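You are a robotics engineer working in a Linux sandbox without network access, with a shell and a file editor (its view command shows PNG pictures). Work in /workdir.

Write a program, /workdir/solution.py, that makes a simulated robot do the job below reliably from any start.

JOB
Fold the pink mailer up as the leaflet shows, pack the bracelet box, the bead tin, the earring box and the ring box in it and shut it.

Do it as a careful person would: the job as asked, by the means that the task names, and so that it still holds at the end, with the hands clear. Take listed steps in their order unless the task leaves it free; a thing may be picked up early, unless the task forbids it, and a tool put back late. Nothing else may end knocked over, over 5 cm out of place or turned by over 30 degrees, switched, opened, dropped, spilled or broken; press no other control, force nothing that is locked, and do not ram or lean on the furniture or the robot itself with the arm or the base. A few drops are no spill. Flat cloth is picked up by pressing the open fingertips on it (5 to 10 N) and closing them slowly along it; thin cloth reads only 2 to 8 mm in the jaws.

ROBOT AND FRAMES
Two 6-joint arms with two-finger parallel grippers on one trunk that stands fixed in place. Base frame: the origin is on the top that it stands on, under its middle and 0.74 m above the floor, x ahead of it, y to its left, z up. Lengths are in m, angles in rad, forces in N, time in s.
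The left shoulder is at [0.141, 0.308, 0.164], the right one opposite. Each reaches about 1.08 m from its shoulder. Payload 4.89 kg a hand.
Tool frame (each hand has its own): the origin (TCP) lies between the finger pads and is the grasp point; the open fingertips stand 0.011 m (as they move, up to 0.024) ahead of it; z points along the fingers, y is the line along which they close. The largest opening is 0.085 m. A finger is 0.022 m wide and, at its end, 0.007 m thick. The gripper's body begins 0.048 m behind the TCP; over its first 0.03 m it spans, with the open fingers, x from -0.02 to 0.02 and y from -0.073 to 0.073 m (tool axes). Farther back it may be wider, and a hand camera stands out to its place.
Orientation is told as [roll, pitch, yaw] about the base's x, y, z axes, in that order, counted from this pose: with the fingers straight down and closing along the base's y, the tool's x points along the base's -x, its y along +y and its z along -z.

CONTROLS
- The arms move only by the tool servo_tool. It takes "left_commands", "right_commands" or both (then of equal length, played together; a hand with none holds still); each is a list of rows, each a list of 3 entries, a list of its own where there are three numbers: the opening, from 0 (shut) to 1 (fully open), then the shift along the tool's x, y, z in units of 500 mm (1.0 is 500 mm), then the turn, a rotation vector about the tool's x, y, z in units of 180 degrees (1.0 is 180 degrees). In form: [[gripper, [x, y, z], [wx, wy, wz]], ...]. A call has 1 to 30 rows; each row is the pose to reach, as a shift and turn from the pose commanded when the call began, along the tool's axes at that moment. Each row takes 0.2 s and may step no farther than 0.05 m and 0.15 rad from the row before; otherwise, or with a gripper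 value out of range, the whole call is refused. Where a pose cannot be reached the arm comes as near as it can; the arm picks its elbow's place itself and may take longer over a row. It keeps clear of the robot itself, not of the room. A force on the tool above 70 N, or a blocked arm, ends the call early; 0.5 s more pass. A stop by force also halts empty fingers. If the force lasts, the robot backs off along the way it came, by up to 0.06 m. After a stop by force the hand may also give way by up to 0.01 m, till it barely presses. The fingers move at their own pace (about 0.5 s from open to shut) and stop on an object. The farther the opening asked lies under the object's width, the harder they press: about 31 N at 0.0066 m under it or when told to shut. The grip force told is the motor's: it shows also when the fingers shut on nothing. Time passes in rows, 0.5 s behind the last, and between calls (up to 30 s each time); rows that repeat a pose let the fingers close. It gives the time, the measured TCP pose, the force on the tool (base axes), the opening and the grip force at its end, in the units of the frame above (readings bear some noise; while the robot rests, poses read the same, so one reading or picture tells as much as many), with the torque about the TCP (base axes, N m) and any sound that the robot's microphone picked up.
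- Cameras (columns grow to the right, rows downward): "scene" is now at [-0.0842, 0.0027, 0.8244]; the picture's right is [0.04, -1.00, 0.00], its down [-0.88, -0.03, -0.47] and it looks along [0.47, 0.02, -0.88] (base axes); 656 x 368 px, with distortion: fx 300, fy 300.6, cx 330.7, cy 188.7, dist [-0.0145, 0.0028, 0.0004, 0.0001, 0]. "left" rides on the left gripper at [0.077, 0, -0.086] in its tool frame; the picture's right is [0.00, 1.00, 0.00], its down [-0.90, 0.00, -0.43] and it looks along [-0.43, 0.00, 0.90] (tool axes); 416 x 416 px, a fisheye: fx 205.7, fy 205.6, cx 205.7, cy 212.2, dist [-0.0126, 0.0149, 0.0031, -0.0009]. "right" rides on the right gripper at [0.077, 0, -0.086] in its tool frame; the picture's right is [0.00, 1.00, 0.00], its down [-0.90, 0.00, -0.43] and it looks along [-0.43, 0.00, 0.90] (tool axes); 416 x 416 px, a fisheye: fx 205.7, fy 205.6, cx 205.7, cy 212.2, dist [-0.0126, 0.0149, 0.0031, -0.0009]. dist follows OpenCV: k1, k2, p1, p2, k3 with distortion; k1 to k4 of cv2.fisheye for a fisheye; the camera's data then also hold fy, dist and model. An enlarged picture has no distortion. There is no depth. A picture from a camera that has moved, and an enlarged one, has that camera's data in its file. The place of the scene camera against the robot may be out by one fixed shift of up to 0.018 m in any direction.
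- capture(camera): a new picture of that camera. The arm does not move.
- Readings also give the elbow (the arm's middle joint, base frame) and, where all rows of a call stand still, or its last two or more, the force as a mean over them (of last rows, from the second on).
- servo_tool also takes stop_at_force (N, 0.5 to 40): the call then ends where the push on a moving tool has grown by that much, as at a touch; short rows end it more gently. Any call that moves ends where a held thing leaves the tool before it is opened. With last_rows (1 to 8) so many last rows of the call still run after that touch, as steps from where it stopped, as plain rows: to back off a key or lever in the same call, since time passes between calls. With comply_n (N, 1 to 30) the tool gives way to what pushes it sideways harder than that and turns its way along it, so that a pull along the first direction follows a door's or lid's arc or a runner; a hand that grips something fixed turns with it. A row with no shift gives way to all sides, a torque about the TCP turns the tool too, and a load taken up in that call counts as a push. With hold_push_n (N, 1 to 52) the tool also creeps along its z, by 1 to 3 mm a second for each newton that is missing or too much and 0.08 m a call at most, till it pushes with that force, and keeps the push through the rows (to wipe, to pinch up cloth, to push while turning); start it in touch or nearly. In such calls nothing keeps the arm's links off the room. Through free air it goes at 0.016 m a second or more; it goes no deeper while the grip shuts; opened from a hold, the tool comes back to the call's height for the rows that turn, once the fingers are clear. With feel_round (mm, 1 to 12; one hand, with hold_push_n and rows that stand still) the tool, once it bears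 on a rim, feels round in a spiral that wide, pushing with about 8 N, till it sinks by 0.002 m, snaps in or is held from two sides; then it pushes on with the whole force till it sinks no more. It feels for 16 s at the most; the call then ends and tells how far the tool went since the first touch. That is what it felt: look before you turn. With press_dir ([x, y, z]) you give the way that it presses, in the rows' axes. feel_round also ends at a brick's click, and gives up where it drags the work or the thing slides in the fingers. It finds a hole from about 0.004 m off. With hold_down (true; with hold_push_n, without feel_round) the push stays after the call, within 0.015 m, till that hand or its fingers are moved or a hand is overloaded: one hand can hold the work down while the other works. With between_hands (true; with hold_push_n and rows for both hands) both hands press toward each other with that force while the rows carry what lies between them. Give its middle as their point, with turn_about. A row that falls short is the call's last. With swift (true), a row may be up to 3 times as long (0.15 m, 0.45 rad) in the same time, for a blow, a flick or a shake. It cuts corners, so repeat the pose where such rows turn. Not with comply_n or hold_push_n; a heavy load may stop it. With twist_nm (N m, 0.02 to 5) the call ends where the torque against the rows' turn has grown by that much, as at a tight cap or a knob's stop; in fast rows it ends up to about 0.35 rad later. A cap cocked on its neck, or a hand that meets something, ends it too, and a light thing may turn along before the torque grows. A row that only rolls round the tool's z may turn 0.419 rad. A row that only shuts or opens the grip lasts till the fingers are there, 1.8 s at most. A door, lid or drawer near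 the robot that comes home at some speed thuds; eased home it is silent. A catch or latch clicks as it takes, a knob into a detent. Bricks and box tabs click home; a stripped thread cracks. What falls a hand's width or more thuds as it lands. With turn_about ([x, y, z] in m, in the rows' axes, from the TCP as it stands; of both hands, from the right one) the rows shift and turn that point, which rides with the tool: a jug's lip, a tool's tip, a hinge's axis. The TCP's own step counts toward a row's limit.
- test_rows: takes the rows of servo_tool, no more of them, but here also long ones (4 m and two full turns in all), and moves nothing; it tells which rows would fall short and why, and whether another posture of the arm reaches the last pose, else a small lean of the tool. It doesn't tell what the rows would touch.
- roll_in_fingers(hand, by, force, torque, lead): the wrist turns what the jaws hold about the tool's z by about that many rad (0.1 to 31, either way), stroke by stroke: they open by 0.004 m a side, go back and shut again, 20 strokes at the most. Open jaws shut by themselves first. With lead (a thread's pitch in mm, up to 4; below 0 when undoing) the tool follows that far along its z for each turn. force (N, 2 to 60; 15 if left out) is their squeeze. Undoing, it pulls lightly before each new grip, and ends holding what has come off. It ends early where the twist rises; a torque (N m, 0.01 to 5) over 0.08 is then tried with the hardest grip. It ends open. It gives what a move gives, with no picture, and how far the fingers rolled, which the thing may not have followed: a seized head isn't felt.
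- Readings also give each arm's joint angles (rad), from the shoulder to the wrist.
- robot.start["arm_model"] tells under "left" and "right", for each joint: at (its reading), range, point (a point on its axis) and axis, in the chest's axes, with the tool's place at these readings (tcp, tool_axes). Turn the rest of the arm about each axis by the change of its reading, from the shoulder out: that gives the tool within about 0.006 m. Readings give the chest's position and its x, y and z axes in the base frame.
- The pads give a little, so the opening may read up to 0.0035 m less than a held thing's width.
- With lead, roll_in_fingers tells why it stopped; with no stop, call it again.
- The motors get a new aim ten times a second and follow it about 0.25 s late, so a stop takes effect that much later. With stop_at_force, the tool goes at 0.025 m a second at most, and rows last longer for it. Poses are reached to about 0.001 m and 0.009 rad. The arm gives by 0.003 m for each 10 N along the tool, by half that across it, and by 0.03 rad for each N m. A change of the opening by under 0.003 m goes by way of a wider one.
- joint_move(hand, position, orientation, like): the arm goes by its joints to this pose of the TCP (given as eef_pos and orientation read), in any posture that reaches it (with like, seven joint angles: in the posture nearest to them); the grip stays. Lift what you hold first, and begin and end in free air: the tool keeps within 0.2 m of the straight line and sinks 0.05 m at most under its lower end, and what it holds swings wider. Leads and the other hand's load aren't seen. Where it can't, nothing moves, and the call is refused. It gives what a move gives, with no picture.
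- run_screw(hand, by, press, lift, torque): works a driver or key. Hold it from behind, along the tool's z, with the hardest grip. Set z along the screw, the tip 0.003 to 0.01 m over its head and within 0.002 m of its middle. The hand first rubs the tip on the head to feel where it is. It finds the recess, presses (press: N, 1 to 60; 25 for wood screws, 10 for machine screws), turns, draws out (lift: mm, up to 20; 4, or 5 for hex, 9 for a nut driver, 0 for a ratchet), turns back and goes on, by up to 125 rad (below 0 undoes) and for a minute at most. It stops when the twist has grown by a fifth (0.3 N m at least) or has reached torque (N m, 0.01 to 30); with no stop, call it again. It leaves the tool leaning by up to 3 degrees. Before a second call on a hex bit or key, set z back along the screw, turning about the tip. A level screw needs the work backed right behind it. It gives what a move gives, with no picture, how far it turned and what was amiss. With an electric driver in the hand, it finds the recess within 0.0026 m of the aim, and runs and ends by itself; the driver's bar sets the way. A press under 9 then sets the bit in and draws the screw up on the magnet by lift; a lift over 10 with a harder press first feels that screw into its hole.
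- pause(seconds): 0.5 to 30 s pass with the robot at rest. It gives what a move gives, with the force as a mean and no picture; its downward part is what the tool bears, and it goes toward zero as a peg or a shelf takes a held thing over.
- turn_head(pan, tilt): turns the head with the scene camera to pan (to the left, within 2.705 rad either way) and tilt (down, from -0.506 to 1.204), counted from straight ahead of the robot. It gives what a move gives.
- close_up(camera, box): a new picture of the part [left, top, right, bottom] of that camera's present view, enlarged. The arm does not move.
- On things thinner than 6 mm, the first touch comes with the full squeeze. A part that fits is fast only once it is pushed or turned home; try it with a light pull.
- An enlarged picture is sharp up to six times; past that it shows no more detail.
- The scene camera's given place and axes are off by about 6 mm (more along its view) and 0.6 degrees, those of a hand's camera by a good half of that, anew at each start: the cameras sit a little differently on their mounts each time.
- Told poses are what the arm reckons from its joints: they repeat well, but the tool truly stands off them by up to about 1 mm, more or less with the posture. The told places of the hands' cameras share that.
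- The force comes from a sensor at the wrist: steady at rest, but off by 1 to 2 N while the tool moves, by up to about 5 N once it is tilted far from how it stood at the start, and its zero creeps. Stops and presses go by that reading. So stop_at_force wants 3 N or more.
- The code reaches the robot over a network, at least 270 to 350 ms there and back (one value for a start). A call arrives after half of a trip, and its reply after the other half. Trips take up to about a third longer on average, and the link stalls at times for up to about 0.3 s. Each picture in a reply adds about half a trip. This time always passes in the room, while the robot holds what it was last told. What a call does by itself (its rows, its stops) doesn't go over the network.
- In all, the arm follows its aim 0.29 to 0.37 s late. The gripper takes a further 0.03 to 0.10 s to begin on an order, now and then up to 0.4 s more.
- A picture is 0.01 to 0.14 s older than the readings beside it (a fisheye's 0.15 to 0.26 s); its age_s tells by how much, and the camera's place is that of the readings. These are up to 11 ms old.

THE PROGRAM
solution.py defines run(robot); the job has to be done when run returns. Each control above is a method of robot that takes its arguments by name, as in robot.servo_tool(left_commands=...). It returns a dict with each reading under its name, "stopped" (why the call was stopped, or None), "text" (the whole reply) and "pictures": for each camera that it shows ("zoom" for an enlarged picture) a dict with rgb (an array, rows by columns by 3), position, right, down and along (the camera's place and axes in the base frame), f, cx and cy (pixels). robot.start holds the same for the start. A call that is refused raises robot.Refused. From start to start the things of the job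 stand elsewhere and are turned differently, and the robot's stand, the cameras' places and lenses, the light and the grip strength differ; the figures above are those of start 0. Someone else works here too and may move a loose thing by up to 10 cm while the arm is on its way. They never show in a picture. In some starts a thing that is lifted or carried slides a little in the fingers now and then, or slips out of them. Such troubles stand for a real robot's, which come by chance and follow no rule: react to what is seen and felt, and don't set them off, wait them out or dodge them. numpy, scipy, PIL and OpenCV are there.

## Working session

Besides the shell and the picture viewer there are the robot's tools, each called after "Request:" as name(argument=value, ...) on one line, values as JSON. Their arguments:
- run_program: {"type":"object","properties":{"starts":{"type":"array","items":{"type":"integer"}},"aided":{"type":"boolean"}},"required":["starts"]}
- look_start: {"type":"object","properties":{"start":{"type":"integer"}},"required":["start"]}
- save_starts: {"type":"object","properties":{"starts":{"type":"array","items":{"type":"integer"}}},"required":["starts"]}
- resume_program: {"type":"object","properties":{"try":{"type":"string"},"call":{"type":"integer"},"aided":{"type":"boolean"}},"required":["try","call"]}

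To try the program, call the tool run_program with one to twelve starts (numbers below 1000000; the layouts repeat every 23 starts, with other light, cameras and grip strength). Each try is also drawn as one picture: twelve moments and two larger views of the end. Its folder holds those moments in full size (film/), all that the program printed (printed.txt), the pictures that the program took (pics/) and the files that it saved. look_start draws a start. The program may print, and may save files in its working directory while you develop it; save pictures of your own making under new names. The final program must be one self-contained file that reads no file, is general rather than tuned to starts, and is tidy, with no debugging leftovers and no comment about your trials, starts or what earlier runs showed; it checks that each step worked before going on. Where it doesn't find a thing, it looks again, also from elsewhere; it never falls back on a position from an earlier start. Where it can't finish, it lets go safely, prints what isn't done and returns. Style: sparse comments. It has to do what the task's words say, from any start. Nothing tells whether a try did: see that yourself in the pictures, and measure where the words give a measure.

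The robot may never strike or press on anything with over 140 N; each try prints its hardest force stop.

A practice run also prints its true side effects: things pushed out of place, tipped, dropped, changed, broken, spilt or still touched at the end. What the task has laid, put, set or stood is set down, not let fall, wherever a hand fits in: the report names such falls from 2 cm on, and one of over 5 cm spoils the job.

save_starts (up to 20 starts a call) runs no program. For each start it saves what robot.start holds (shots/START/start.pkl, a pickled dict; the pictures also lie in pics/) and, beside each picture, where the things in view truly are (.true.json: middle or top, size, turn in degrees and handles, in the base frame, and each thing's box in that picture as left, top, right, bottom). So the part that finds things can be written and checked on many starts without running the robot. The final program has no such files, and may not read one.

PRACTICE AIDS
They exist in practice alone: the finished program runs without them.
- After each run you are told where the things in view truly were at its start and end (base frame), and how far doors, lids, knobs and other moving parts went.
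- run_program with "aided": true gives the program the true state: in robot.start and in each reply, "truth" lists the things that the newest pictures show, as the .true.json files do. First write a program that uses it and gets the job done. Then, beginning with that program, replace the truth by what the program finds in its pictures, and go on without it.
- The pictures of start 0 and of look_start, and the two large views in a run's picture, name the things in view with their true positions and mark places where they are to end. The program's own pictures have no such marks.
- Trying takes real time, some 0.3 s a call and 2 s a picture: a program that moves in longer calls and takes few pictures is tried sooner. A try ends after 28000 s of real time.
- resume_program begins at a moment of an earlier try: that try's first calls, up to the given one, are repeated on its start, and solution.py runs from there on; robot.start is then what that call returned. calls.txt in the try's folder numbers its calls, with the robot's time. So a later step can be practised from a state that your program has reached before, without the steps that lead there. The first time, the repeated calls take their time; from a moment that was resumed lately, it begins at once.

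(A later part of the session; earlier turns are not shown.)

Request:
run_program(starts=[145,158,189,191,212,214,227,235,237,220], aided=true)

```text
start 145: the program ran to its end; ended at 419 s after 167 calls; force stops 0; side effects: order box lid is still touched; order box left dust is still touched; picture: runs/049_start145/film.png
truly, at the start (base frame, m): pink mailer middle [0.043, 0.153, 0.001], turned -78.0 degrees; bracelet box middle [0.212, -0.079, 0.016], turned 18.0 degrees; pink mailer inside top [0.047, 0.154, 0.002], turned -78.0 degrees; bead tin middle [0.238, -0.151, 0.017], turned 15.0 degrees; earring box middle [0.265, -0.227, 0.017], turned 24.0 degrees; ring box middle [0.292, -0.302, 0.017], turned 16.0 degrees; purple beaded t-shirt middle [0.584, -0.201, 0.034], its own corners (two of the hem, then the upper outer ends) [[0.505, -0.209, 0.001], [0.576, -0.197, 0.001], [0.633, -0.298, 0.001], [0.53, -0.125, 0.001]], the middle of its top edge [0.671, -0.225, 0.008], 20% lying open; mailer leaflet middle [0.458, 0.148, 0.133], turned -91.0 degrees; order tray middle [0.253, -0.194, 0.006], turned 20.0 degrees
truly, at the end (base frame, m): pink mailer middle [0.074, 0.161, 0.011], turned -47.0 degrees; bracelet box middle [0.212, -0.079, 0.016], turned 18.0 degrees; pink mailer inside top [0.077, 0.163, 0.011], turned -47.0 degrees; bead tin middle [0.238, -0.151, 0.017], turned 15.0 degrees; earring box middle [0.265, -0.227, 0.017], turned 24.0 degrees; ring box middle [0.292, -0.302, 0.017], turned 16.0 degrees; pink mailer tuck flap middle [0.231, 0.308, 0.106], turned to -0.1 degrees (shut 90.0, open 0.0); teal beaded t-shirt middle [0.576, 0.501, 0.034], its own corners (two of the hem, then the upper outer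 ends) [[0.655, 0.509, 0.001], [0.584, 0.497, 0.001], [0.527, 0.599, 0.001], [0.63, 0.426, 0.001]], the middle of its top edge [0.489, 0.525, 0.008], 20% lying open; pink mailer lid middle [0.175, 0.256, 0.075], turned to -35.8 degrees (shut 90.0, open 0.0); mailer leaflet middle [0.458, 0.148, 0.133], turned -91.0 degrees; pink mailer right lid wing middle [0.245, 0.183, 0.074], turned to 0.1 degrees (shut 90.0, open 0.0); pink mailer left lid wing middle [0.106, 0.329, 0.079], turned to 4.6 degrees (shut 90.0, open 0.0)
truly, parts that move: pink mailer lid turns from 90 (shut) to 0 (open) degrees: -0 at the start, -61.1 to 14.3 on the way, -35.8 at the end; pink mailer back wall turns from 90 (shut) to 0 (open) degrees: -0 at the start, -0 to 142.2 on the way, 66.7 at the end; pink mailer right lid wing turns from 90 (shut) to 0 (open) degrees: 0 at the start, 0 to 0.1 on the way, 0.1 at the end; pink mailer right back ear turns from 90 (shut) to 0 (open) degrees: 0 at the start, -8.7 to 148.5 on the way, 88.1 at the end; pink mailer tuck flap turns from 90 (shut) to 0 (open) degrees: -0 at the start, -0.1 to 5.4 on the way, -0.1 at the end; pink mailer left lid wing turns from 90 (shut) to 0 (open) degrees: 0 at the start, 0 to 4.6 on the way, 4.6 at the end; pink mailer left back ear turns from 90 (shut) to 0 (open) degrees: 0 at the start, -8.7 to 0.1 on the way, -0.5 at the end; pink mailer right outer wall turns from 90 (shut) to 0 (open) degrees: -0 at the start, -0 to 0.9 on the way, 0.9 at the end
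radius new
partial test ends f=88 rfe=86 lfe=-9 b=71 l=-35 rbe=91

start 158: the program ran to its end; ended at 394 s after 162 calls; force stops 1, the hardest at 70 N; side effects: none; picture: runs/049_start158/film.png
truly, at the start (base frame, m): pink mailer middle [0.085, 0.157, 0.001], turned -73.0 degrees; bracelet box middle [0.235, -0.159, 0.016], turned -3.0 degrees; pink mailer inside top [0.089, 0.158, 0.002], turned -73.0 degrees; bead tin middle [0.234, -0.236, 0.017], turned -6.0 degrees; earring box middle [0.233, -0.316, 0.017], turned 3.0 degrees; ring box middle [0.232, -0.396, 0.017], turned -5.0 degrees; mailer leaflet middle [0.48, 0.18, 0.133], turned -94.0 degrees; purple beaded t-shirt middle [0.584, -0.201, 0.034], its own corners (two of the hem, then the upper outer ends) [[0.505, -0.209, 0.001], [0.576, -0.197, 0.001], [0.633, -0.298, 0.001], [0.53, -0.125, 0.001]], the middle of its top edge [0.671, -0.225, 0.008], 20% lying open; pink mailer right lid wing middle [0.281, 0.113, 0.001], turned to 0.0 degrees (shut 90.0, open 0.0); pink mailer tuck flap middle [0.329, 0.234, 0.001], turned to -0.0 degrees (shut 90.0, open 0.0); pink mailer right back ear middle [0.199, 0.08, 0.001], turned to 0.0 degrees (shut 90.0, open 0.0); pink mailer lid middle [0.25, 0.209, 0.001], turned to -0.0 degrees (shut 90.0, open 0.0); pink mailer right inner wall middle [0.14, -0.018, 0.001], turned to 0.0 degrees (shut 90.0, open 0.0); pink mailer right wall top middle [0.13, 0.014, 0.001], turned to 0.0 degrees (shut 90.0, open 0.0); pink mailer back wall middle [0.168, 0.183, 0.001], turned to -0.0 degrees (shut 90.0, open 0.0); pink mailer right outer wall middle [0.12, 0.045, 0.001], turned to -0.0 degrees (shut 90.0, open 0.0)
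truly, at the end (base frame, m): pink mailer middle [0.171, 0.128, 0.001], turned -67.0 degrees; bracelet box middle [0.235, -0.159, 0.016], turned -3.0 degrees; pink mailer inside top [0.174, 0.13, 0.002], turned -67.0 degrees; bead tin middle [0.234, -0.236, 0.017], turned -6.0 degrees; earring box middle [0.233, -0.316, 0.017], turned 3.0 degrees; ring box middle [0.232, -0.396, 0.017], turned -5.0 degrees; pink mailer tuck flap middle [0.342, 0.202, 0.145], turned to 0.4 degrees (shut 90.0, open 0.0); pink mailer left lid wing middle [0.245, 0.269, 0.094], turned to 0.1 degrees (shut 90.0, open 0.0); pink mailer lid middle [0.284, 0.176, 0.093], turned to -27.8 degrees (shut 90.0, open 0.0); mailer leaflet middle [0.48, 0.18, 0.133], turned -94.0 degrees; teal beaded t-shirt middle [0.576, 0.501, 0.034], its own corners (two of the hem, then the upper outer ends) [[0.655, 0.509, 0.001], [0.584, 0.497, 0.001], [0.527, 0.599, 0.001], [0.63, 0.426, 0.001]], the middle of its top edge [0.489, 0.525, 0.008], 20% lying open; order tray middle [0.233, -0.281, 0.006], turned -1.0 degrees; pink mailer left back ear middle [0.19, 0.254, 0.028], turned to -1.0 degrees (shut 90.0, open 0.0); pink mailer right lid wing middle [0.324, 0.084, 0.094], turned to 0.2 degrees (shut 90.0, open 0.0)
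truly, parts that move: pink mailer right lid wing turns from 90 (shut) to 0 (open) degrees: 0 at the start, 0 to 0.2 on the way, 0.2 at the end; pink mailer tuck flap turns from 90 (shut) to 0 (open) degrees: -0 at the start, -0 to 4.9 on the way, 0.4 at the end; pink mailer right back ear turns from 90 (shut) to 0 (open) degrees: 0 at the start, -3.3 to 145.9 on the way, 86.6 at the end; pink mailer lid turns from 90 (shut) to 0 (open) degrees: -0 at the start, -56.5 to 13.7 on the way, -27.8 at the end; pink mailer right inner wall turns from 90 (shut) to 0 (open) degrees: 0 at the start, 0 to 0 on the way, -0 at the end; pink mailer right wall top turns from 90 (shut) to 0 (open) degrees: 0 at the start, 0 to 0 on the way, -0 at the end; pink mailer back wall turns from 90 (shut) to 0 (open) degrees: -0 at the start, -0 to 139.1 on the way, 67.1 at the end; pink mailer right outer wall turns from 90 (shut) to 0 (open) degrees: -0 at the start, -0 to 0.5 on the way, 0.2 at the end
radius new
partial test ends f=88 rfe=-10 lfe=-9 b=68 l=-24 t=7 rbe=90

start 189: the program ran to its end; ended at 344 s after 135 calls; force stops 0; side effects: none; picture: runs/049_start189/film.png
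truly, at the start (base frame, m): pink mailer middle [0.096, 0.15, 0.001], turned -95.0 degrees; bracelet box middle [0.308, -0.281, 0.016], turned -89.0 degrees; pink mailer inside top [0.1, 0.15, 0.002], turned -95.0 degrees; bead tin middle [0.231, -0.285, 0.017], turned -92.0 degrees; earring box middle [0.152, -0.288, 0.017], turned -83.0 degrees; ring box middle [0.072, -0.292, 0.017], turned -91.0 degrees; mailer leaflet middle [0.49, 0.128, 0.133], turned -101.0 degrees; purple beaded t-shirt middle [0.584, -0.201, 0.034], its own corners (two of the hem, then the upper outer ends) [[0.505, -0.209, 0.001], [0.576, -0.197, 0.001], [0.633, -0.299, 0.001], [0.529, -0.125, 0.001]], the middle of its top edge [0.671, -0.225, 0.008], 20% lying open; pink mailer right lid wing middle [0.261, 0.035, 0.001], turned to 0.0 degrees (shut 90.0, open 0.0); pink mailer tuck flap middle [0.351, 0.129, 0.001], turned to -0.0 degrees (shut 90.0, open 0.0); pink mailer lid middle [0.269, 0.136, 0.001], turned to -0.0 degrees (shut 90.0, open 0.0)
truly, at the end (base frame, m): pink mailer middle [0.199, 0.135, 0.001], turned -76.0 degrees; bracelet box middle [0.308, -0.281, 0.016], turned -89.0 degrees; pink mailer inside top [0.203, 0.136, 0.002], turned -76.0 degrees; bead tin middle [0.231, -0.285, 0.017], turned -92.0 degrees; earring box middle [0.152, -0.288, 0.017], turned -83.0 degrees; ring box middle [0.072, -0.292, 0.017], turned -91.0 degrees; pink mailer tuck flap middle [0.381, 0.181, 0.142], turned to -1.0 degrees (shut 90.0, open 0.0); pink mailer left lid wing middle [0.293, 0.263, 0.093], turned to 0.2 degrees (shut 90.0, open 0.0); pink mailer lid middle [0.317, 0.165, 0.092], turned to -32.0 degrees (shut 90.0, open 0.0); teal beaded t-shirt middle [0.576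, 0.501, 0.034], its own corners (two of the hem, then the upper outer ends) [[0.655, 0.509, 0.001], [0.584, 0.497, 0.001], [0.527, 0.599, 0.001], [0.631, 0.425, 0.001]], the middle of its top edge [0.489, 0.525, 0.008], 20% lying open; pink mailer left back ear middle [0.237, 0.256, 0.028], turned to -0.4 degrees (shut 90.0, open 0.0); mailer leaflet middle [0.49, 0.128, 0.133], turned -101.0 degrees
truly, parts that move: pink mailer right lid wing turns from 90 (shut) to 0 (open) degrees: 0 at the start, 0 to 0.1 on the way, 0.1 at the end; pink mailer tuck flap turns from 90 (shut) to 0 (open) degrees: -0 at the start, -1 to 5.1 on the way, -1 at the end; pink mailer lid turns from 90 (shut) to 0 (open) degrees: -0 at the start, -62.8 to 13.9 on the way, -32 at the end; pink mailer back wall turns from 90 (shut) to 0 (open) degrees: -0 at the start, -0.1 to 144.5 on the way, 69.2 at the end; pink mailer left back ear turns from 90 (shut) to 0 (open) degrees: 0 at the start, -13.3 to 0.4 on the way, -0.4 at the end; pink mailer left lid wing turns from 90 (shut) to 0 (open) degrees: 0 at the start, 0 to 0.2 on the way, 0.2 at the end; pink mailer left outer wall turns from 90 (shut) to 0 (open) degrees: -0 at the start, -0 to 0.5 on the way, 0 at the end; pink mailer left wall top turns from 90 (shut) to 0 (open) degrees: 0 at the start, 0 to 0 on the way, 0 at the end
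radius new
partial test ends f=87 rfe=-10 lfe=-7 b=71 l=-34 rbe=88

start 191: the program ran to its end; ended at 343 s after 137 calls; force stops 0; side effects: none; picture: runs/049_start191/film.png
truly, at the start (base frame, m): pink mailer middle [0.043, 0.153, 0.001], turned -78.0 degrees; bracelet box middle [0.212, -0.079, 0.016], turned 18.0 degrees; pink mailer inside top [0.047, 0.154, 0.002], turned -78.0 degrees; bead tin middle [0.238, -0.151, 0.017], turned 15.0 degrees; earring box middle [0.265, -0.227, 0.017], turned 24.0 degrees; ring box middle [0.292, -0.302, 0.017], turned 16.0 degrees; mailer leaflet middle [0.458, 0.148, 0.133], turned -91.0 degrees; purple beaded t-shirt middle [0.584, -0.201, 0.034], its own corners (two of the hem, then the upper outer ends) [[0.505, -0.209, 0.001], [0.576, -0.197, 0.001], [0.633, -0.298, 0.001], [0.53, -0.125, 0.001]], the middle of its top edge [0.671, -0.225, 0.008], 20% lying open; pink mailer tuck flap middle [0.293, 0.205, 0.001], turned to -0.0 degrees (shut 90.0, open 0.0); pink mailer right lid wing middle [0.234, 0.09, 0.001], turned to 0.0 degrees (shut 90.0, open 0.0); order tray middle [0.253, -0.194, 0.006], turned 20.0 degrees; pink mailer lid middle [0.212, 0.188, 0.001], turned to -0.0 degrees (shut 90.0, open 0.0)
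truly, at the end (base frame, m): pink mailer middle [0.078, 0.146, 0.001], turned -28.0 degrees; bracelet box middle [0.212, -0.079, 0.016], turned 18.0 degrees; pink mailer inside top [0.08, 0.149, 0.002], turned -28.0 degrees; bead tin middle [0.238, -0.151, 0.017], turned 15.0 degrees; earring box middle [0.265, -0.227, 0.017], turned 24.0 degrees; ring box middle [0.292, -0.302, 0.017], turned 16.0 degrees; pink mailer left front ear middle [-0.046, 0.142, 0.03], turned to -8.1 degrees (shut 90.0, open 0.0); pink mailer front wall middle [0.051, 0.095, 0.032], turned to 87.2 degrees (shut 90.0, open 0.0); pink mailer left outer wall middle [-0.026, 0.2, 0.001], turned to 0.4 degrees (shut 90.0, open 0.0); pink mailer left wall top middle [-0.055, 0.216, 0.001], turned to -0.1 degrees (shut 90.0, open 0.0); pink mailer left back ear middle [0.013, 0.256, 0.028], turned to -0.7 degrees (shut 90.0, open 0.0); pink mailer left inner wall middle [-0.084, 0.231, 0.002], turned to -0.1 degrees (shut 90.0, open 0.0); pink mailer back wall middle [0.109, 0.206, 0.03], turned to 67.6 degrees (shut 90.0, open 0.0); pink mailer left lid wing middle [0.047, 0.303, 0.092], turned to 0.3 degrees (shut 90.0, open 0.0); pink mailer lid middle [0.135, 0.255, 0.091], turned to -31.1 degrees (shut 90.0, open 0.0); pink mailer right front ear middle [0.145, 0.041, 0.03], turned to -8.1 degrees (shut 90.0, open 0.0)
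truly, parts that move: pink mailer tuck flap turns from 90 (shut) to 0 (open) degrees: -0 at the start, -0.8 to 5.5 on the way, -0.8 at the end; pink mailer right lid wing turns from 90 (shut) to 0 (open) degrees: 0 at the start, 0 to 0 on the way, 0 at the end; pink mailer lid turns from 90 (shut) to 0 (open) degrees: -0 at the start, -61 to 14.2 on the way, -31.1 at the end; pink mailer back wall turns from 90 (shut) to 0 (open) degrees: -0 at the start, -0.1 to 142 on the way, 67.6 at the end; pink mailer right back ear turns from 90 (shut) to 0 (open) degrees: 0 at the start, -8.6 to 147.3 on the way, 87.5 at the end; pink mailer left back ear turns from 90 (shut) to 0 (open) degrees: 0 at the start, -8.6 to 0.3 on the way, -0.7 at the end; pink mailer left lid wing turns from 90 (shut) to 0 (open) degrees: 0 at the start, 0 to 0.5 on the way, 0.3 at the end; pink mailer right outer wall turns from 90 (shut) to 0 (open) degrees: -0 at the start, -0 to 0.7 on the way, 0.5 at the end
radius new
partial test ends f=88 rfe=-9 lfe=-8 b=69 l=-33 rbe=90

start 212: the program ran to its end; ended at 386 s after 152 calls; force stops 0; side effects: none; picture: runs/049_start212/film.png
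truly, at the start (base frame, m): pink mailer middle [0.096, 0.15, 0.001], turned -95.0 degrees; bracelet box middle [0.308, -0.281, 0.016], turned -89.0 degrees; pink mailer inside top [0.1, 0.15, 0.002], turned -95.0 degrees; bead tin middle [0.232, -0.285, 0.017], turned -92.0 degrees; earring box middle [0.152, -0.288, 0.017], turned -83.0 degrees; ring box middle [0.072, -0.292, 0.017], turned -91.0 degrees; mailer leaflet middle [0.49, 0.128, 0.133], turned -101.0 degrees; pink mailer right lid wing middle [0.261, 0.035, 0.001], turned to 0.0 degrees (shut 90.0, open 0.0); pink mailer tuck flap middle [0.351, 0.129, 0.001], turned to -0.0 degrees (shut 90.0, open 0.0); purple beaded t-shirt middle [0.584, -0.201, 0.034], its own corners (two of the hem, then the upper outer ends) [[0.505, -0.209, 0.001], [0.576, -0.197, 0.001], [0.633, -0.298, 0.001], [0.53, -0.125, 0.001]], the middle of its top edge [0.671, -0.225, 0.008], 20% lying open; pink mailer lid middle [0.269, 0.136, 0.001], turned to -0.0 degrees (shut 90.0, open 0.0); pink mailer right back ear middle [0.172, 0.035, 0.001], turned to 0.0 degrees (shut 90.0, open 0.0); pink mailer back wall middle [0.183, 0.143, 0.001], turned to -0.0 degrees (shut 90.0, open 0.0); order tray middle [0.187, -0.287, 0.006], turned -87.0 degrees; pink mailer left lid wing middle [0.278, 0.236, 0.001], turned to 0.0 degrees (shut 90.0, open 0.0); pink mailer right wall top middle [0.084, 0.0, 0.001], turned to 0.0 degrees (shut 90.0, open 0.0)
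truly, at the end (base frame, m): pink mailer middle [0.178, 0.066, 0.001], turned -55.0 degrees; bracelet box middle [0.308, -0.281, 0.016], turned -89.0 degrees; pink mailer inside top [0.181, 0.068, 0.002], turned -55.0 degrees; bead tin middle [0.232, -0.285, 0.017], turned -92.0 degrees; earring box middle [0.152, -0.288, 0.017], turned -83.0 degrees; ring box middle [0.072, -0.292, 0.017], turned -91.0 degrees; pink mailer tuck flap middle [0.333, 0.175, 0.14], turned to 0.3 degrees (shut 90.0, open 0.0); pink mailer left lid wing middle [0.221, 0.22, 0.092], turned to 0.1 degrees (shut 90.0, open 0.0); teal beaded t-shirt middle [0.576, 0.501, 0.034], its own corners (two of the hem, then the upper outer ends) [[0.655, 0.509, 0.001], [0.584, 0.497, 0.001], [0.527, 0.599, 0.001], [0.63, 0.426, 0.001]], the middle of its top edge [0.489, 0.525, 0.008], 20% lying open; pink mailer lid middle [0.279, 0.137, 0.091], turned to -32.3 degrees (shut 90.0, open 0.0); mailer leaflet middle [0.49, 0.128, 0.133], turned -101.0 degrees
truly, parts that move: pink mailer right lid wing turns from 90 (shut) to 0 (open) degrees: 0 at the start, 0 to 0.5 on the way, 0.4 at the end; pink mailer tuck flap turns from 90 (shut) to 0 (open) degrees: -0 at the start, -0.1 to 4.7 on the way, 0.3 at the end; pink mailer lid turns from 90 (shut) to 0 (open) degrees: -0 at the start, -63 to 13.4 on the way, -32.3 at the end; pink mailer right back ear turns from 90 (shut) to 0 (open) degrees: 0 at the start, -13 to 148.5 on the way, 88.2 at the end; pink mailer back wall turns from 90 (shut) to 0 (open) degrees: -0 at the start, -0 to 144.3 on the way, 68.3 at the end; pink mailer left lid wing turns from 90 (shut) to 0 (open) degrees: 0 at the start, 0 to 0.1 on the way, 0.1 at the end; pink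 mailer right wall top turns from 90 (shut) to 0 (open) degrees: 0 at the start, 0 to 0 on the way, 0 at the end; pink mailer left back ear turns from 90 (shut) to 0 (open) degrees: 0 at the start, -13 to 0.1 on the way, -0.4 at the end
radius old
partial test ends f=88 rfe=-10 lfe=91 b=70 l=-34 rbe=92

start 214: the program ran to its end; ended at 335 s after 137 calls; force stops 0; side effects: none; picture: runs/049_start214/film.png
truly, at the start (base frame, m): pink mailer middle [0.043, 0.153, 0.001], turned -78.0 degrees; bracelet box middle [0.212, -0.079, 0.016], turned 18.0 degrees; pink mailer inside top [0.047, 0.154, 0.002], turned -78.0 degrees; bead tin middle [0.238, -0.151, 0.017], turned 15.0 degrees; earring box middle [0.265, -0.227, 0.017], turned 24.0 degrees; ring box middle [0.292, -0.302, 0.017], turned 16.0 degrees; mailer leaflet middle [0.458, 0.148, 0.133], turned -91.0 degrees; purple beaded t-shirt middle [0.584, -0.201, 0.034], its own corners (two of the hem, then the upper outer ends) [[0.505, -0.209, 0.001], [0.576, -0.197, 0.001], [0.633, -0.298, 0.001], [0.53, -0.125, 0.001]], the middle of its top edge [0.671, -0.225, 0.008], 20% lying open; pink mailer tuck flap middle [0.293, 0.205, 0.001], turned to -0.0 degrees (shut 90.0, open 0.0); pink mailer right lid wing middle [0.234, 0.09, 0.001], turned to 0.0 degrees (shut 90.0, open 0.0)
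truly, at the end (base frame, m): pink mailer middle [0.081, 0.14, 0.001], turned -26.0 degrees; bracelet box middle [0.212, -0.079, 0.016], turned 18.0 degrees; pink mailer inside top [0.082, 0.144, 0.002], turned -26.0 degrees; bead tin middle [0.238, -0.151, 0.017], turned 15.0 degrees; earring box middle [0.265, -0.227, 0.017], turned 24.0 degrees; ring box middle [0.292, -0.302, 0.017], turned 16.0 degrees; pink mailer left front ear middle [-0.043, 0.133, 0.03], turned to -9.1 degrees (shut 90.0, open 0.0); pink mailer front wall middle [0.055, 0.089, 0.032], turned to 87.5 degrees (shut 90.0, open 0.0); pink mailer left outer wall middle [-0.024, 0.192, 0.001], turned to 0.2 degrees (shut 90.0, open 0.0); pink mailer left wall top middle [-0.054, 0.207, 0.001], turned to -0.1 degrees (shut 90.0, open 0.0); pink mailer left back ear middle [0.014, 0.249, 0.028], turned to -0.8 degrees (shut 90.0, open 0.0); pink mailer left inner wall middle [-0.084, 0.221, 0.001], turned to -0.1 degrees (shut 90.0, open 0.0); pink mailer back wall middle [0.111, 0.202, 0.03], turned to 66.7 degrees (shut 90.0, open 0.0); pink mailer left lid wing middle [0.046, 0.299, 0.088], turned to -1.4 degrees (shut 90.0, open 0.0); pink mailer lid middle [0.136, 0.254, 0.088], turned to -33.5 degrees (shut 90.0, open 0.0); pink mailer right front ear middle [0.151, 0.038, 0.03], turned to -9.1 degrees (shut 90.0, open 0.0)
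truly, parts that move: pink mailer tuck flap turns from 90 (shut) to 0 (open) degrees: -0 at the start, -0.1 to 4.6 on the way, 0.9 at the end; pink mailer right lid wing turns from 90 (shut) to 0 (open) degrees: 0 at the start, 0 to 0 on the way, 0 at the end; pink mailer back wall turns from 90 (shut) to 0 (open) degrees: -0 at the start, -0 to 140 on the way, 66.7 at the end; pink mailer lid turns from 90 (shut) to 0 (open) degrees: -0 at the start, -57.9 to 13.5 on the way, -33.5 at the end; pink mailer right back ear turns from 90 (shut) to 0 (open) degrees: 0 at the start, -4.7 to 146 on the way, 86.6 at the end; pink mailer left lid wing turns from 90 (shut) to 0 (open) degrees: 0 at the start, -1.4 to 0.1 on the way, -1.4 at the end; pink mailer left back ear turns from 90 (shut) to 0 (open) degrees: 0 at the start, -4.7 to 0 on the way, -0.8 at the end; pink mailer right outer wall turns from 90 (shut) to 0 (open) degrees: -0 at the start, -0 to 0.7 on the way, 0.4 at the end
radius old
partial test ends f=89 rfe=-10 lfe=-11 b=67 l=-35 rbe=89

start 227: the program ran to its end; ended at 386 s after 157 calls; force stops 0; side effects: none; picture: runs/049_start227/film.png
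truly, at the start (base frame, m): pink mailer middle [0.085, 0.157, 0.001], turned -73.0 degrees; bracelet box middle [0.235, -0.159, 0.016], turned -3.0 degrees; pink mailer inside top [0.089, 0.158, 0.002], turned -73.0 degrees; bead tin middle [0.234, -0.236, 0.017], turned -6.0 degrees; earring box middle [0.233, -0.316, 0.017], turned 3.0 degrees; ring box middle [0.232, -0.396, 0.017], turned -5.0 degrees; purple beaded t-shirt middle [0.584, -0.201, 0.034], its own corners (two of the hem, then the upper outer ends) [[0.505, -0.209, 0.001], [0.576, -0.197, 0.001], [0.633, -0.298, 0.001], [0.53, -0.125, 0.001]], the middle of its top edge [0.671, -0.225, 0.008], 20% lying open; mailer leaflet middle [0.48, 0.18, 0.133], turned -94.0 degrees; pink mailer right lid wing middle [0.281, 0.113, 0.001], turned to 0.0 degrees (shut 90.0, open 0.0); pink mailer right back ear middle [0.199, 0.08, 0.001], turned to 0.0 degrees (shut 90.0, open 0.0); order tray middle [0.233, -0.281, 0.006], turned -1.0 degrees; pink mailer tuck flap middle [0.329, 0.234, 0.001], turned to -0.0 degrees (shut 90.0, open 0.0); pink mailer right inner wall middle [0.14, -0.018, 0.001], turned to 0.0 degrees (shut 90.0, open 0.0); pink mailer right wall top middle [0.13, 0.014, 0.001], turned to 0.0 degrees (shut 90.0, open 0.0); pink mailer lid middle [0.25, 0.209, 0.001], turned to -0.0 degrees (shut 90.0, open 0.0); pink mailer right outer wall middle [0.12, 0.045, 0.001], turned to -0.0 degrees (shut 90.0, open 0.0)
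truly, at the end (base frame, m): pink mailer middle [0.214, 0.137, 0.001], turned -80.0 degrees; bracelet box middle [0.235, -0.159, 0.016], turned -3.0 degrees; pink mailer inside top [0.218, 0.138, 0.002], turned -80.0 degrees; bead tin middle [0.234, -0.236, 0.017], turned -6.0 degrees; earring box middle [0.233, -0.316, 0.017], turned 3.0 degrees; ring box middle [0.232, -0.396, 0.017], turned -5.0 degrees; pink mailer left lid wing middle [0.316, 0.258, 0.093], turned to 0.2 degrees (shut 90.0, open 0.0); pink mailer tuck flap middle [0.398, 0.17, 0.142], turned to 0.4 degrees (shut 90.0, open 0.0); mailer leaflet middle [0.48, 0.18, 0.133], turned -94.0 degrees; pink mailer lid middle [0.333, 0.158, 0.092], turned to -32.0 degrees (shut 90.0, open 0.0); teal beaded t-shirt middle [0.576, 0.501, 0.034], its own corners (two of the hem, then the upper outer ends) [[0.655, 0.509, 0.001], [0.584, 0.497, 0.001], [0.527, 0.599, 0.001], [0.63, 0.426, 0.001]], the middle of its top edge [0.489, 0.525, 0.008], 20% lying open; pink mailer left back ear middle [0.26, 0.255, 0.028], turned to -0.5 degrees (shut 90.0, open 0.0); order tray middle [0.233, -0.281, 0.006], turned -1.0 degrees; pink mailer left inner wall middle [0.181, 0.317, 0.001], turned to 0.0 degrees (shut 90.0, open 0.0)
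truly, parts that move: pink mailer right lid wing turns from 90 (shut) to 0 (open) degrees: 0 at the start, 0 to 0.1 on the way, 0.1 at the end; pink mailer right back ear turns from 90 (shut) to 0 (open) degrees: 0 at the start, -14.1 to 147.3 on the way, 87.6 at the end; pink mailer tuck flap turns from 90 (shut) to 0 (open) degrees: -0 at the start, -0 to 4.9 on the way, 0.4 at the end; pink mailer right inner wall turns from 90 (shut) to 0 (open) degrees: 0 at the start, 0 to 0 on the way, 0 at the end; pink mailer right wall top turns from 90 (shut) to 0 (open) degrees: 0 at the start, 0 to 0 on the way, 0 at the end; pink mailer lid turns from 90 (shut) to 0 (open) degrees: -0 at the start, -63 to 13.9 on the way, -32 at the end; pink mailer right outer wall turns from 90 (shut) to 0 (open) degrees: -0 at the start, -0 to 0.3 on the way, 0.3 at the end; pink mailer back wall turns from 90 (shut) to 0 (open) degrees: -0 at the start, -0.1 to 144.9 on the way, 69.3 at the end
radius old
partial test ends f=88 rfe=-10 lfe=-9 b=71 l=-34 rbe=87

start 235: the program ran to its end; ended at 304 s after 125 calls; force stops 0; side effects: none; picture: runs/049_start235/film.png
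truly, at the start (base frame, m): pink mailer middle [0.096, 0.15, 0.001], turned -95.0 degrees; bracelet box middle [0.308, -0.281, 0.016], turned -89.0 degrees; pink mailer inside top [0.1, 0.15, 0.002], turned -95.0 degrees; bead tin middle [0.232, -0.285, 0.017], turned -92.0 degrees; earring box middle [0.152, -0.288, 0.017], turned -83.0 degrees; ring box middle [0.072, -0.292, 0.017], turned -91.0 degrees; mailer leaflet middle [0.49, 0.128, 0.133], turned -101.0 degrees; pink mailer right lid wing middle [0.261, 0.035, 0.001], turned to 0.0 degrees (shut 90.0, open 0.0); pink mailer tuck flap middle [0.351, 0.129, 0.001], turned to -0.0 degrees (shut 90.0, open 0.0); purple beaded t-shirt middle [0.584, -0.201, 0.034], its own corners (two of the hem, then the upper outer ends) [[0.505, -0.209, 0.001], [0.576, -0.197, 0.001], [0.633, -0.298, 0.001], [0.53, -0.125, 0.001]], the middle of its top edge [0.671, -0.225, 0.008], 20% lying open; pink mailer lid middle [0.269, 0.136, 0.001], turned to -0.0 degrees (shut 90.0, open 0.0); pink mailer right back ear middle [0.172, 0.035, 0.001], turned to 0.0 degrees (shut 90.0, open 0.0); pink mailer back wall middle [0.183, 0.143, 0.001], turned to -0.0 degrees (shut 90.0, open 0.0); order tray middle [0.187, -0.287, 0.006], turned -87.0 degrees; pink mailer right inner wall middle [0.081, -0.033, 0.001], turned to 0.0 degrees (shut 90.0, open 0.0); pink mailer right wall top middle [0.084, 0.0, 0.001], turned to 0.0 degrees (shut 90.0, open 0.0)
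truly, at the end (base frame, m): pink mailer middle [0.197, 0.138, 0.001], turned -72.0 degrees; bracelet box middle [0.308, -0.281, 0.016], turned -89.0 degrees; pink mailer inside top [0.201, 0.139, 0.002], turned -72.0 degrees; bead tin middle [0.232, -0.285, 0.017], turned -92.0 degrees; earring box middle [0.152, -0.288, 0.017], turned -83.0 degrees; ring box middle [0.072, -0.292, 0.017], turned -91.0 degrees; pink mailer tuck flap middle [0.376, 0.195, 0.144], turned to 0.9 degrees (shut 90.0, open 0.0); pink mailer left lid wing middle [0.285, 0.271, 0.093], turned to 0.4 degrees (shut 90.0, open 0.0); pink mailer lid middle [0.314, 0.175, 0.092], turned to -29.4 degrees (shut 90.0, open 0.0); teal beaded t-shirt middle [0.576, 0.501, 0.034], its own corners (two of the hem, then the upper outer ends) [[0.655, 0.509, 0.001], [0.584, 0.497, 0.001], [0.527, 0.599, 0.001], [0.63, 0.426, 0.001]], the middle of its top edge [0.489, 0.525, 0.008], 20% lying open; pink mailer left back ear middle [0.229, 0.261, 0.028], turned to -0.4 degrees (shut 90.0, open 0.0); mailer leaflet middle [0.491, 0.128, 0.133], turned -100.0 degrees; pink mailer right lid wing middle [0.346, 0.079, 0.093], turned to 0.1 degrees (shut 90.0, open 0.0)
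truly, parts that move: pink mailer right lid wing turns from 90 (shut) to 0 (open) degrees: 0 at the start, 0 to 0.1 on the way, 0.1 at the end; pink mailer tuck flap turns from 90 (shut) to 0 (open) degrees: -0 at the start, -0 to 5.8 on the way, 0.9 at the end; pink mailer lid turns from 90 (shut) to 0 (open) degrees: -0 at the start, -59.8 to 13.8 on the way, -29.4 at the end; pink mailer right back ear turns from 90 (shut) to 0 (open) degrees: 0 at the start, -9.3 to 148.3 on the way, 88 at the end; pink mailer back wall turns from 90 (shut) to 0 (open) degrees: -0 at the start, -0 to 142.5 on the way, 67.6 at the end; pink mailer right inner wall turns from 90 (shut) to 0 (open) degrees: 0 at the start, 0 to 0 on the way, -0 at the end; pink mailer right wall top turns from 90 (shut) to 0 (open) degrees: 0 at the start, 0 to 0 on the way, -0 at the end; pink mailer left back ear turns from 90 (shut) to 0 (open) degrees: 0 at the start, -9.3 to 0.4 on the way, -0.4 at the end
radius old
partial test ends f=88 rfe=-8 lfe=-15 b=69 l=-30 rbe=87

start 237: the program ran to its end; ended at 450 s after 182 calls; force stops 0; side effects: order box lid is still touched; picture: runs/049_start237/film.png
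truly, at the start (base frame, m): pink mailer middle [0.043, 0.153, 0.001], turned -78.0 degrees; bracelet box middle [0.212, -0.079, 0.016], turned 18.0 degrees; pink mailer inside top [0.047, 0.154, 0.002], turned -78.0 degrees; bead tin middle [0.238, -0.151, 0.017], turned 15.0 degrees; earring box middle [0.265, -0.227, 0.017], turned 24.0 degrees; ring box middle [0.292, -0.302, 0.017], turned 16.0 degrees; mailer leaflet middle [0.458, 0.148, 0.133], turned -91.0 degrees; pink mailer tuck flap middle [0.293, 0.205, 0.001], turned to -0.0 degrees (shut 90.0, open 0.0); purple beaded t-shirt middle [0.584, -0.201, 0.034], its own corners (two of the hem, then the upper outer ends) [[0.505, -0.209, 0.001], [0.576, -0.197, 0.001], [0.633, -0.298, 0.001], [0.53, -0.125, 0.001]], the middle of its top edge [0.671, -0.225, 0.008], 20% lying open; pink mailer right lid wing middle [0.234, 0.09, 0.001], turned to 0.0 degrees (shut 90.0, open 0.0); pink mailer lid middle [0.212, 0.188, 0.001], turned to -0.0 degrees (shut 90.0, open 0.0); teal beaded t-shirt middle [0.576, 0.501, 0.034], its own corners (two of the hem, then the upper outer ends) [[0.655, 0.509, 0.001], [0.584, 0.497, 0.001], [0.527, 0.599, 0.001], [0.63, 0.426, 0.001]], the middle of its top edge [0.489, 0.525, 0.008], 20% lying open
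truly, at the end (base frame, m): pink mailer middle [0.098, 0.134, 0.012], turned -33.0 degrees; bracelet box middle [0.212, -0.079, 0.016], turned 18.0 degrees; pink mailer inside top [0.1, 0.138, 0.012], turned -33.0 degrees; bead tin middle [0.238, -0.151, 0.017], turned 15.0 degrees; earring box middle [0.265, -0.227, 0.017], turned 24.0 degrees; ring box middle [0.292, -0.302, 0.017], turned 16.0 degrees; pink mailer tuck flap middle [0.217, 0.319, 0.098], turned to 1.1 degrees (shut 90.0, open 0.0); teal beaded t-shirt middle [0.576, 0.501, 0.034], its own corners (two of the hem, then the upper outer ends) [[0.655, 0.509, 0.001], [0.584, 0.497, 0.001], [0.527, 0.599, 0.001], [0.63, 0.426, 0.001]], the middle of its top edge [0.489, 0.525, 0.008], 20% lying open; pink mailer right lid wing middle [0.261, 0.201, 0.07], turned to 0.1 degrees (shut 90.0, open 0.0); mailer leaflet middle [0.458, 0.148, 0.133], turned -91.0 degrees; pink mailer lid middle [0.175, 0.254, 0.07], turned to -34.8 degrees (shut 90.0, open 0.0); pink mailer left lid wing middle [0.091, 0.309, 0.071], turned to 1.4 degrees (shut 90.0, open 0.0)
truly, parts that move: pink mailer tuck flap turns from 90 (shut) to 0 (open) degrees: -0 at the start, -0.1 to 5 on the way, 1.1 at the end; pink mailer right lid wing turns from 90 (shut) to 0 (open) degrees: 0 at the start, 0 to 0.1 on the way, 0.1 at the end; pink mailer lid turns from 90 (shut) to 0 (open) degrees: -0 at the start, -59.9 to 13.9 on the way, -34.8 at the end; pink mailer back wall turns from 90 (shut) to 0 (open) degrees: -0 at the start, -0 to 142 on the way, 66.1 at the end; pink mailer right back ear turns from 90 (shut) to 0 (open) degrees: 0 at the start, -8.5 to 147.4 on the way, 87.4 at the end; pink mailer left lid wing turns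 from 90 (shut) to 0 (open) degrees: 0 at the start, -9.4 to 1.4 on the way, 1.4 at the end; pink mailer left back ear turns from 90 (shut) to 0 (open) degrees: 0 at the start, -8.5 to 0.1 on the way, -0.7 at the end; pink mailer right outer wall turns from 90 (shut) to 0 (open) degrees: -0 at the start, -0 to 0.2 on the way, 0.2 at the end
radius old
partial test ends f=89 rfe=90 lfe=-9 b=69 l=-37 rbe=89

start 220: the program ran to its end; ended at 270 s after 114 calls; force stops 0; side effects: none; picture: runs/049_start220/film.png
truly, at the start (base frame, m): pink mailer middle [0.044, 0.156, 0.001], turned -96.0 degrees; bracelet box middle [0.33, -0.282, 0.016], turned -95.0 degrees; pink mailer inside top [0.048, 0.156, 0.002], turned -96.0 degrees; bead tin middle [0.253, -0.278, 0.017], turned -98.0 degrees; earring box middle [0.173, -0.274, 0.017], turned -89.0 degrees; ring box middle [0.093, -0.27, 0.017], turned -97.0 degrees; purple beaded t-shirt middle [0.584, -0.201, 0.034], its own corners (two of the hem, then the upper outer ends) [[0.505, -0.209, 0.001], [0.576, -0.197, 0.001], [0.633, -0.298, 0.001], [0.53, -0.125, 0.001]], the middle of its top edge [0.671, -0.225, 0.008], 20% lying open; mailer leaflet middle [0.479, 0.149, 0.133], turned -99.0 degrees; pink mailer tuck flap middle [0.299, 0.131, 0.001], turned to -0.0 degrees (shut 90.0, open 0.0); pink mailer right lid wing middle [0.208, 0.039, 0.001], turned to 0.0 degrees (shut 90.0, open 0.0); order tray middle [0.208, -0.276, 0.006], turned -93.0 degrees; pink mailer lid middle [0.216, 0.139, 0.001], turned to -0.0 degrees (shut 90.0, open 0.0)
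truly, at the end (base frame, m): pink mailer middle [0.203, 0.148, 0.001], turned -77.0 degrees; bracelet box middle [0.33, -0.282, 0.016], turned -95.0 degrees; pink mailer inside top [0.207, 0.149, 0.002], turned -77.0 degrees; bead tin middle [0.253, -0.278, 0.017], turned -98.0 degrees; earring box middle [0.173, -0.274, 0.017], turned -89.0 degrees; ring box middle [0.093, -0.27, 0.017], turned -97.0 degrees; pink mailer tuck flap middle [0.386, 0.191, 0.143], turned to 1.0 degrees (shut 90.0, open 0.0); pink mailer left lid wing middle [0.301, 0.275, 0.093], turned to 0.0 degrees (shut 90.0, open 0.0); pink mailer lid middle [0.323, 0.176, 0.092], turned to -29.4 degrees (shut 90.0, open 0.0); teal beaded t-shirt middle [0.576, 0.501, 0.034], its own corners (two of the hem, then the upper outer ends) [[0.655, 0.509, 0.001], [0.584, 0.497, 0.001], [0.527, 0.599, 0.001], [0.63, 0.426, 0.001]], the middle of its top edge [0.489, 0.525, 0.008], 20% lying open; pink mailer left back ear middle [0.244, 0.269, 0.028], turned to -0.8 degrees (shut 90.0, open 0.0); mailer leaflet middle [0.48, 0.149, 0.133], turned -99.0 degrees; order tray middle [0.208, -0.276, 0.006], turned -93.0 degrees
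truly, parts that move: pink mailer tuck flap turns from 90 (shut) to 0 (open) degrees: -0 at the start, -0.1 to 4.7 on the way, 1 at the end; pink mailer right lid wing turns from 90 (shut) to 0 (open) degrees: 0 at the start, 0 to 0 on the way, 0 at the end; pink mailer lid turns from 90 (shut) to 0 (open) degrees: -0 at the start, -59.4 to 13.6 on the way, -29.4 at the end; pink mailer left back ear turns from 90 (shut) to 0 (open) degrees: 0 at the start, -5.6 to 0 on the way, -0.8 at the end; pink mailer back wall turns from 90 (shut) to 0 (open) degrees: -0 at the start, -0 to 140.5 on the way, 67.3 at the end; pink mailer left lid wing turns from 90 (shut) to 0 (open) degrees: 0 at the start, 0 to 0 on the way, 0 at the end; pink mailer left outer wall turns from 90 (shut) to 0 (open) degrees: -0 at the start, -0 to 0.5 on the way, 0.3 at the end; pink mailer left wall top turns from 90 (shut) to 0 (open) degrees: 0 at the start, -0.1 to 0 on the way, -0.1 at the end
radius old
partial test ends f=88 rfe=-12 lfe=-10 b=69 l=-28 rbe=87
```

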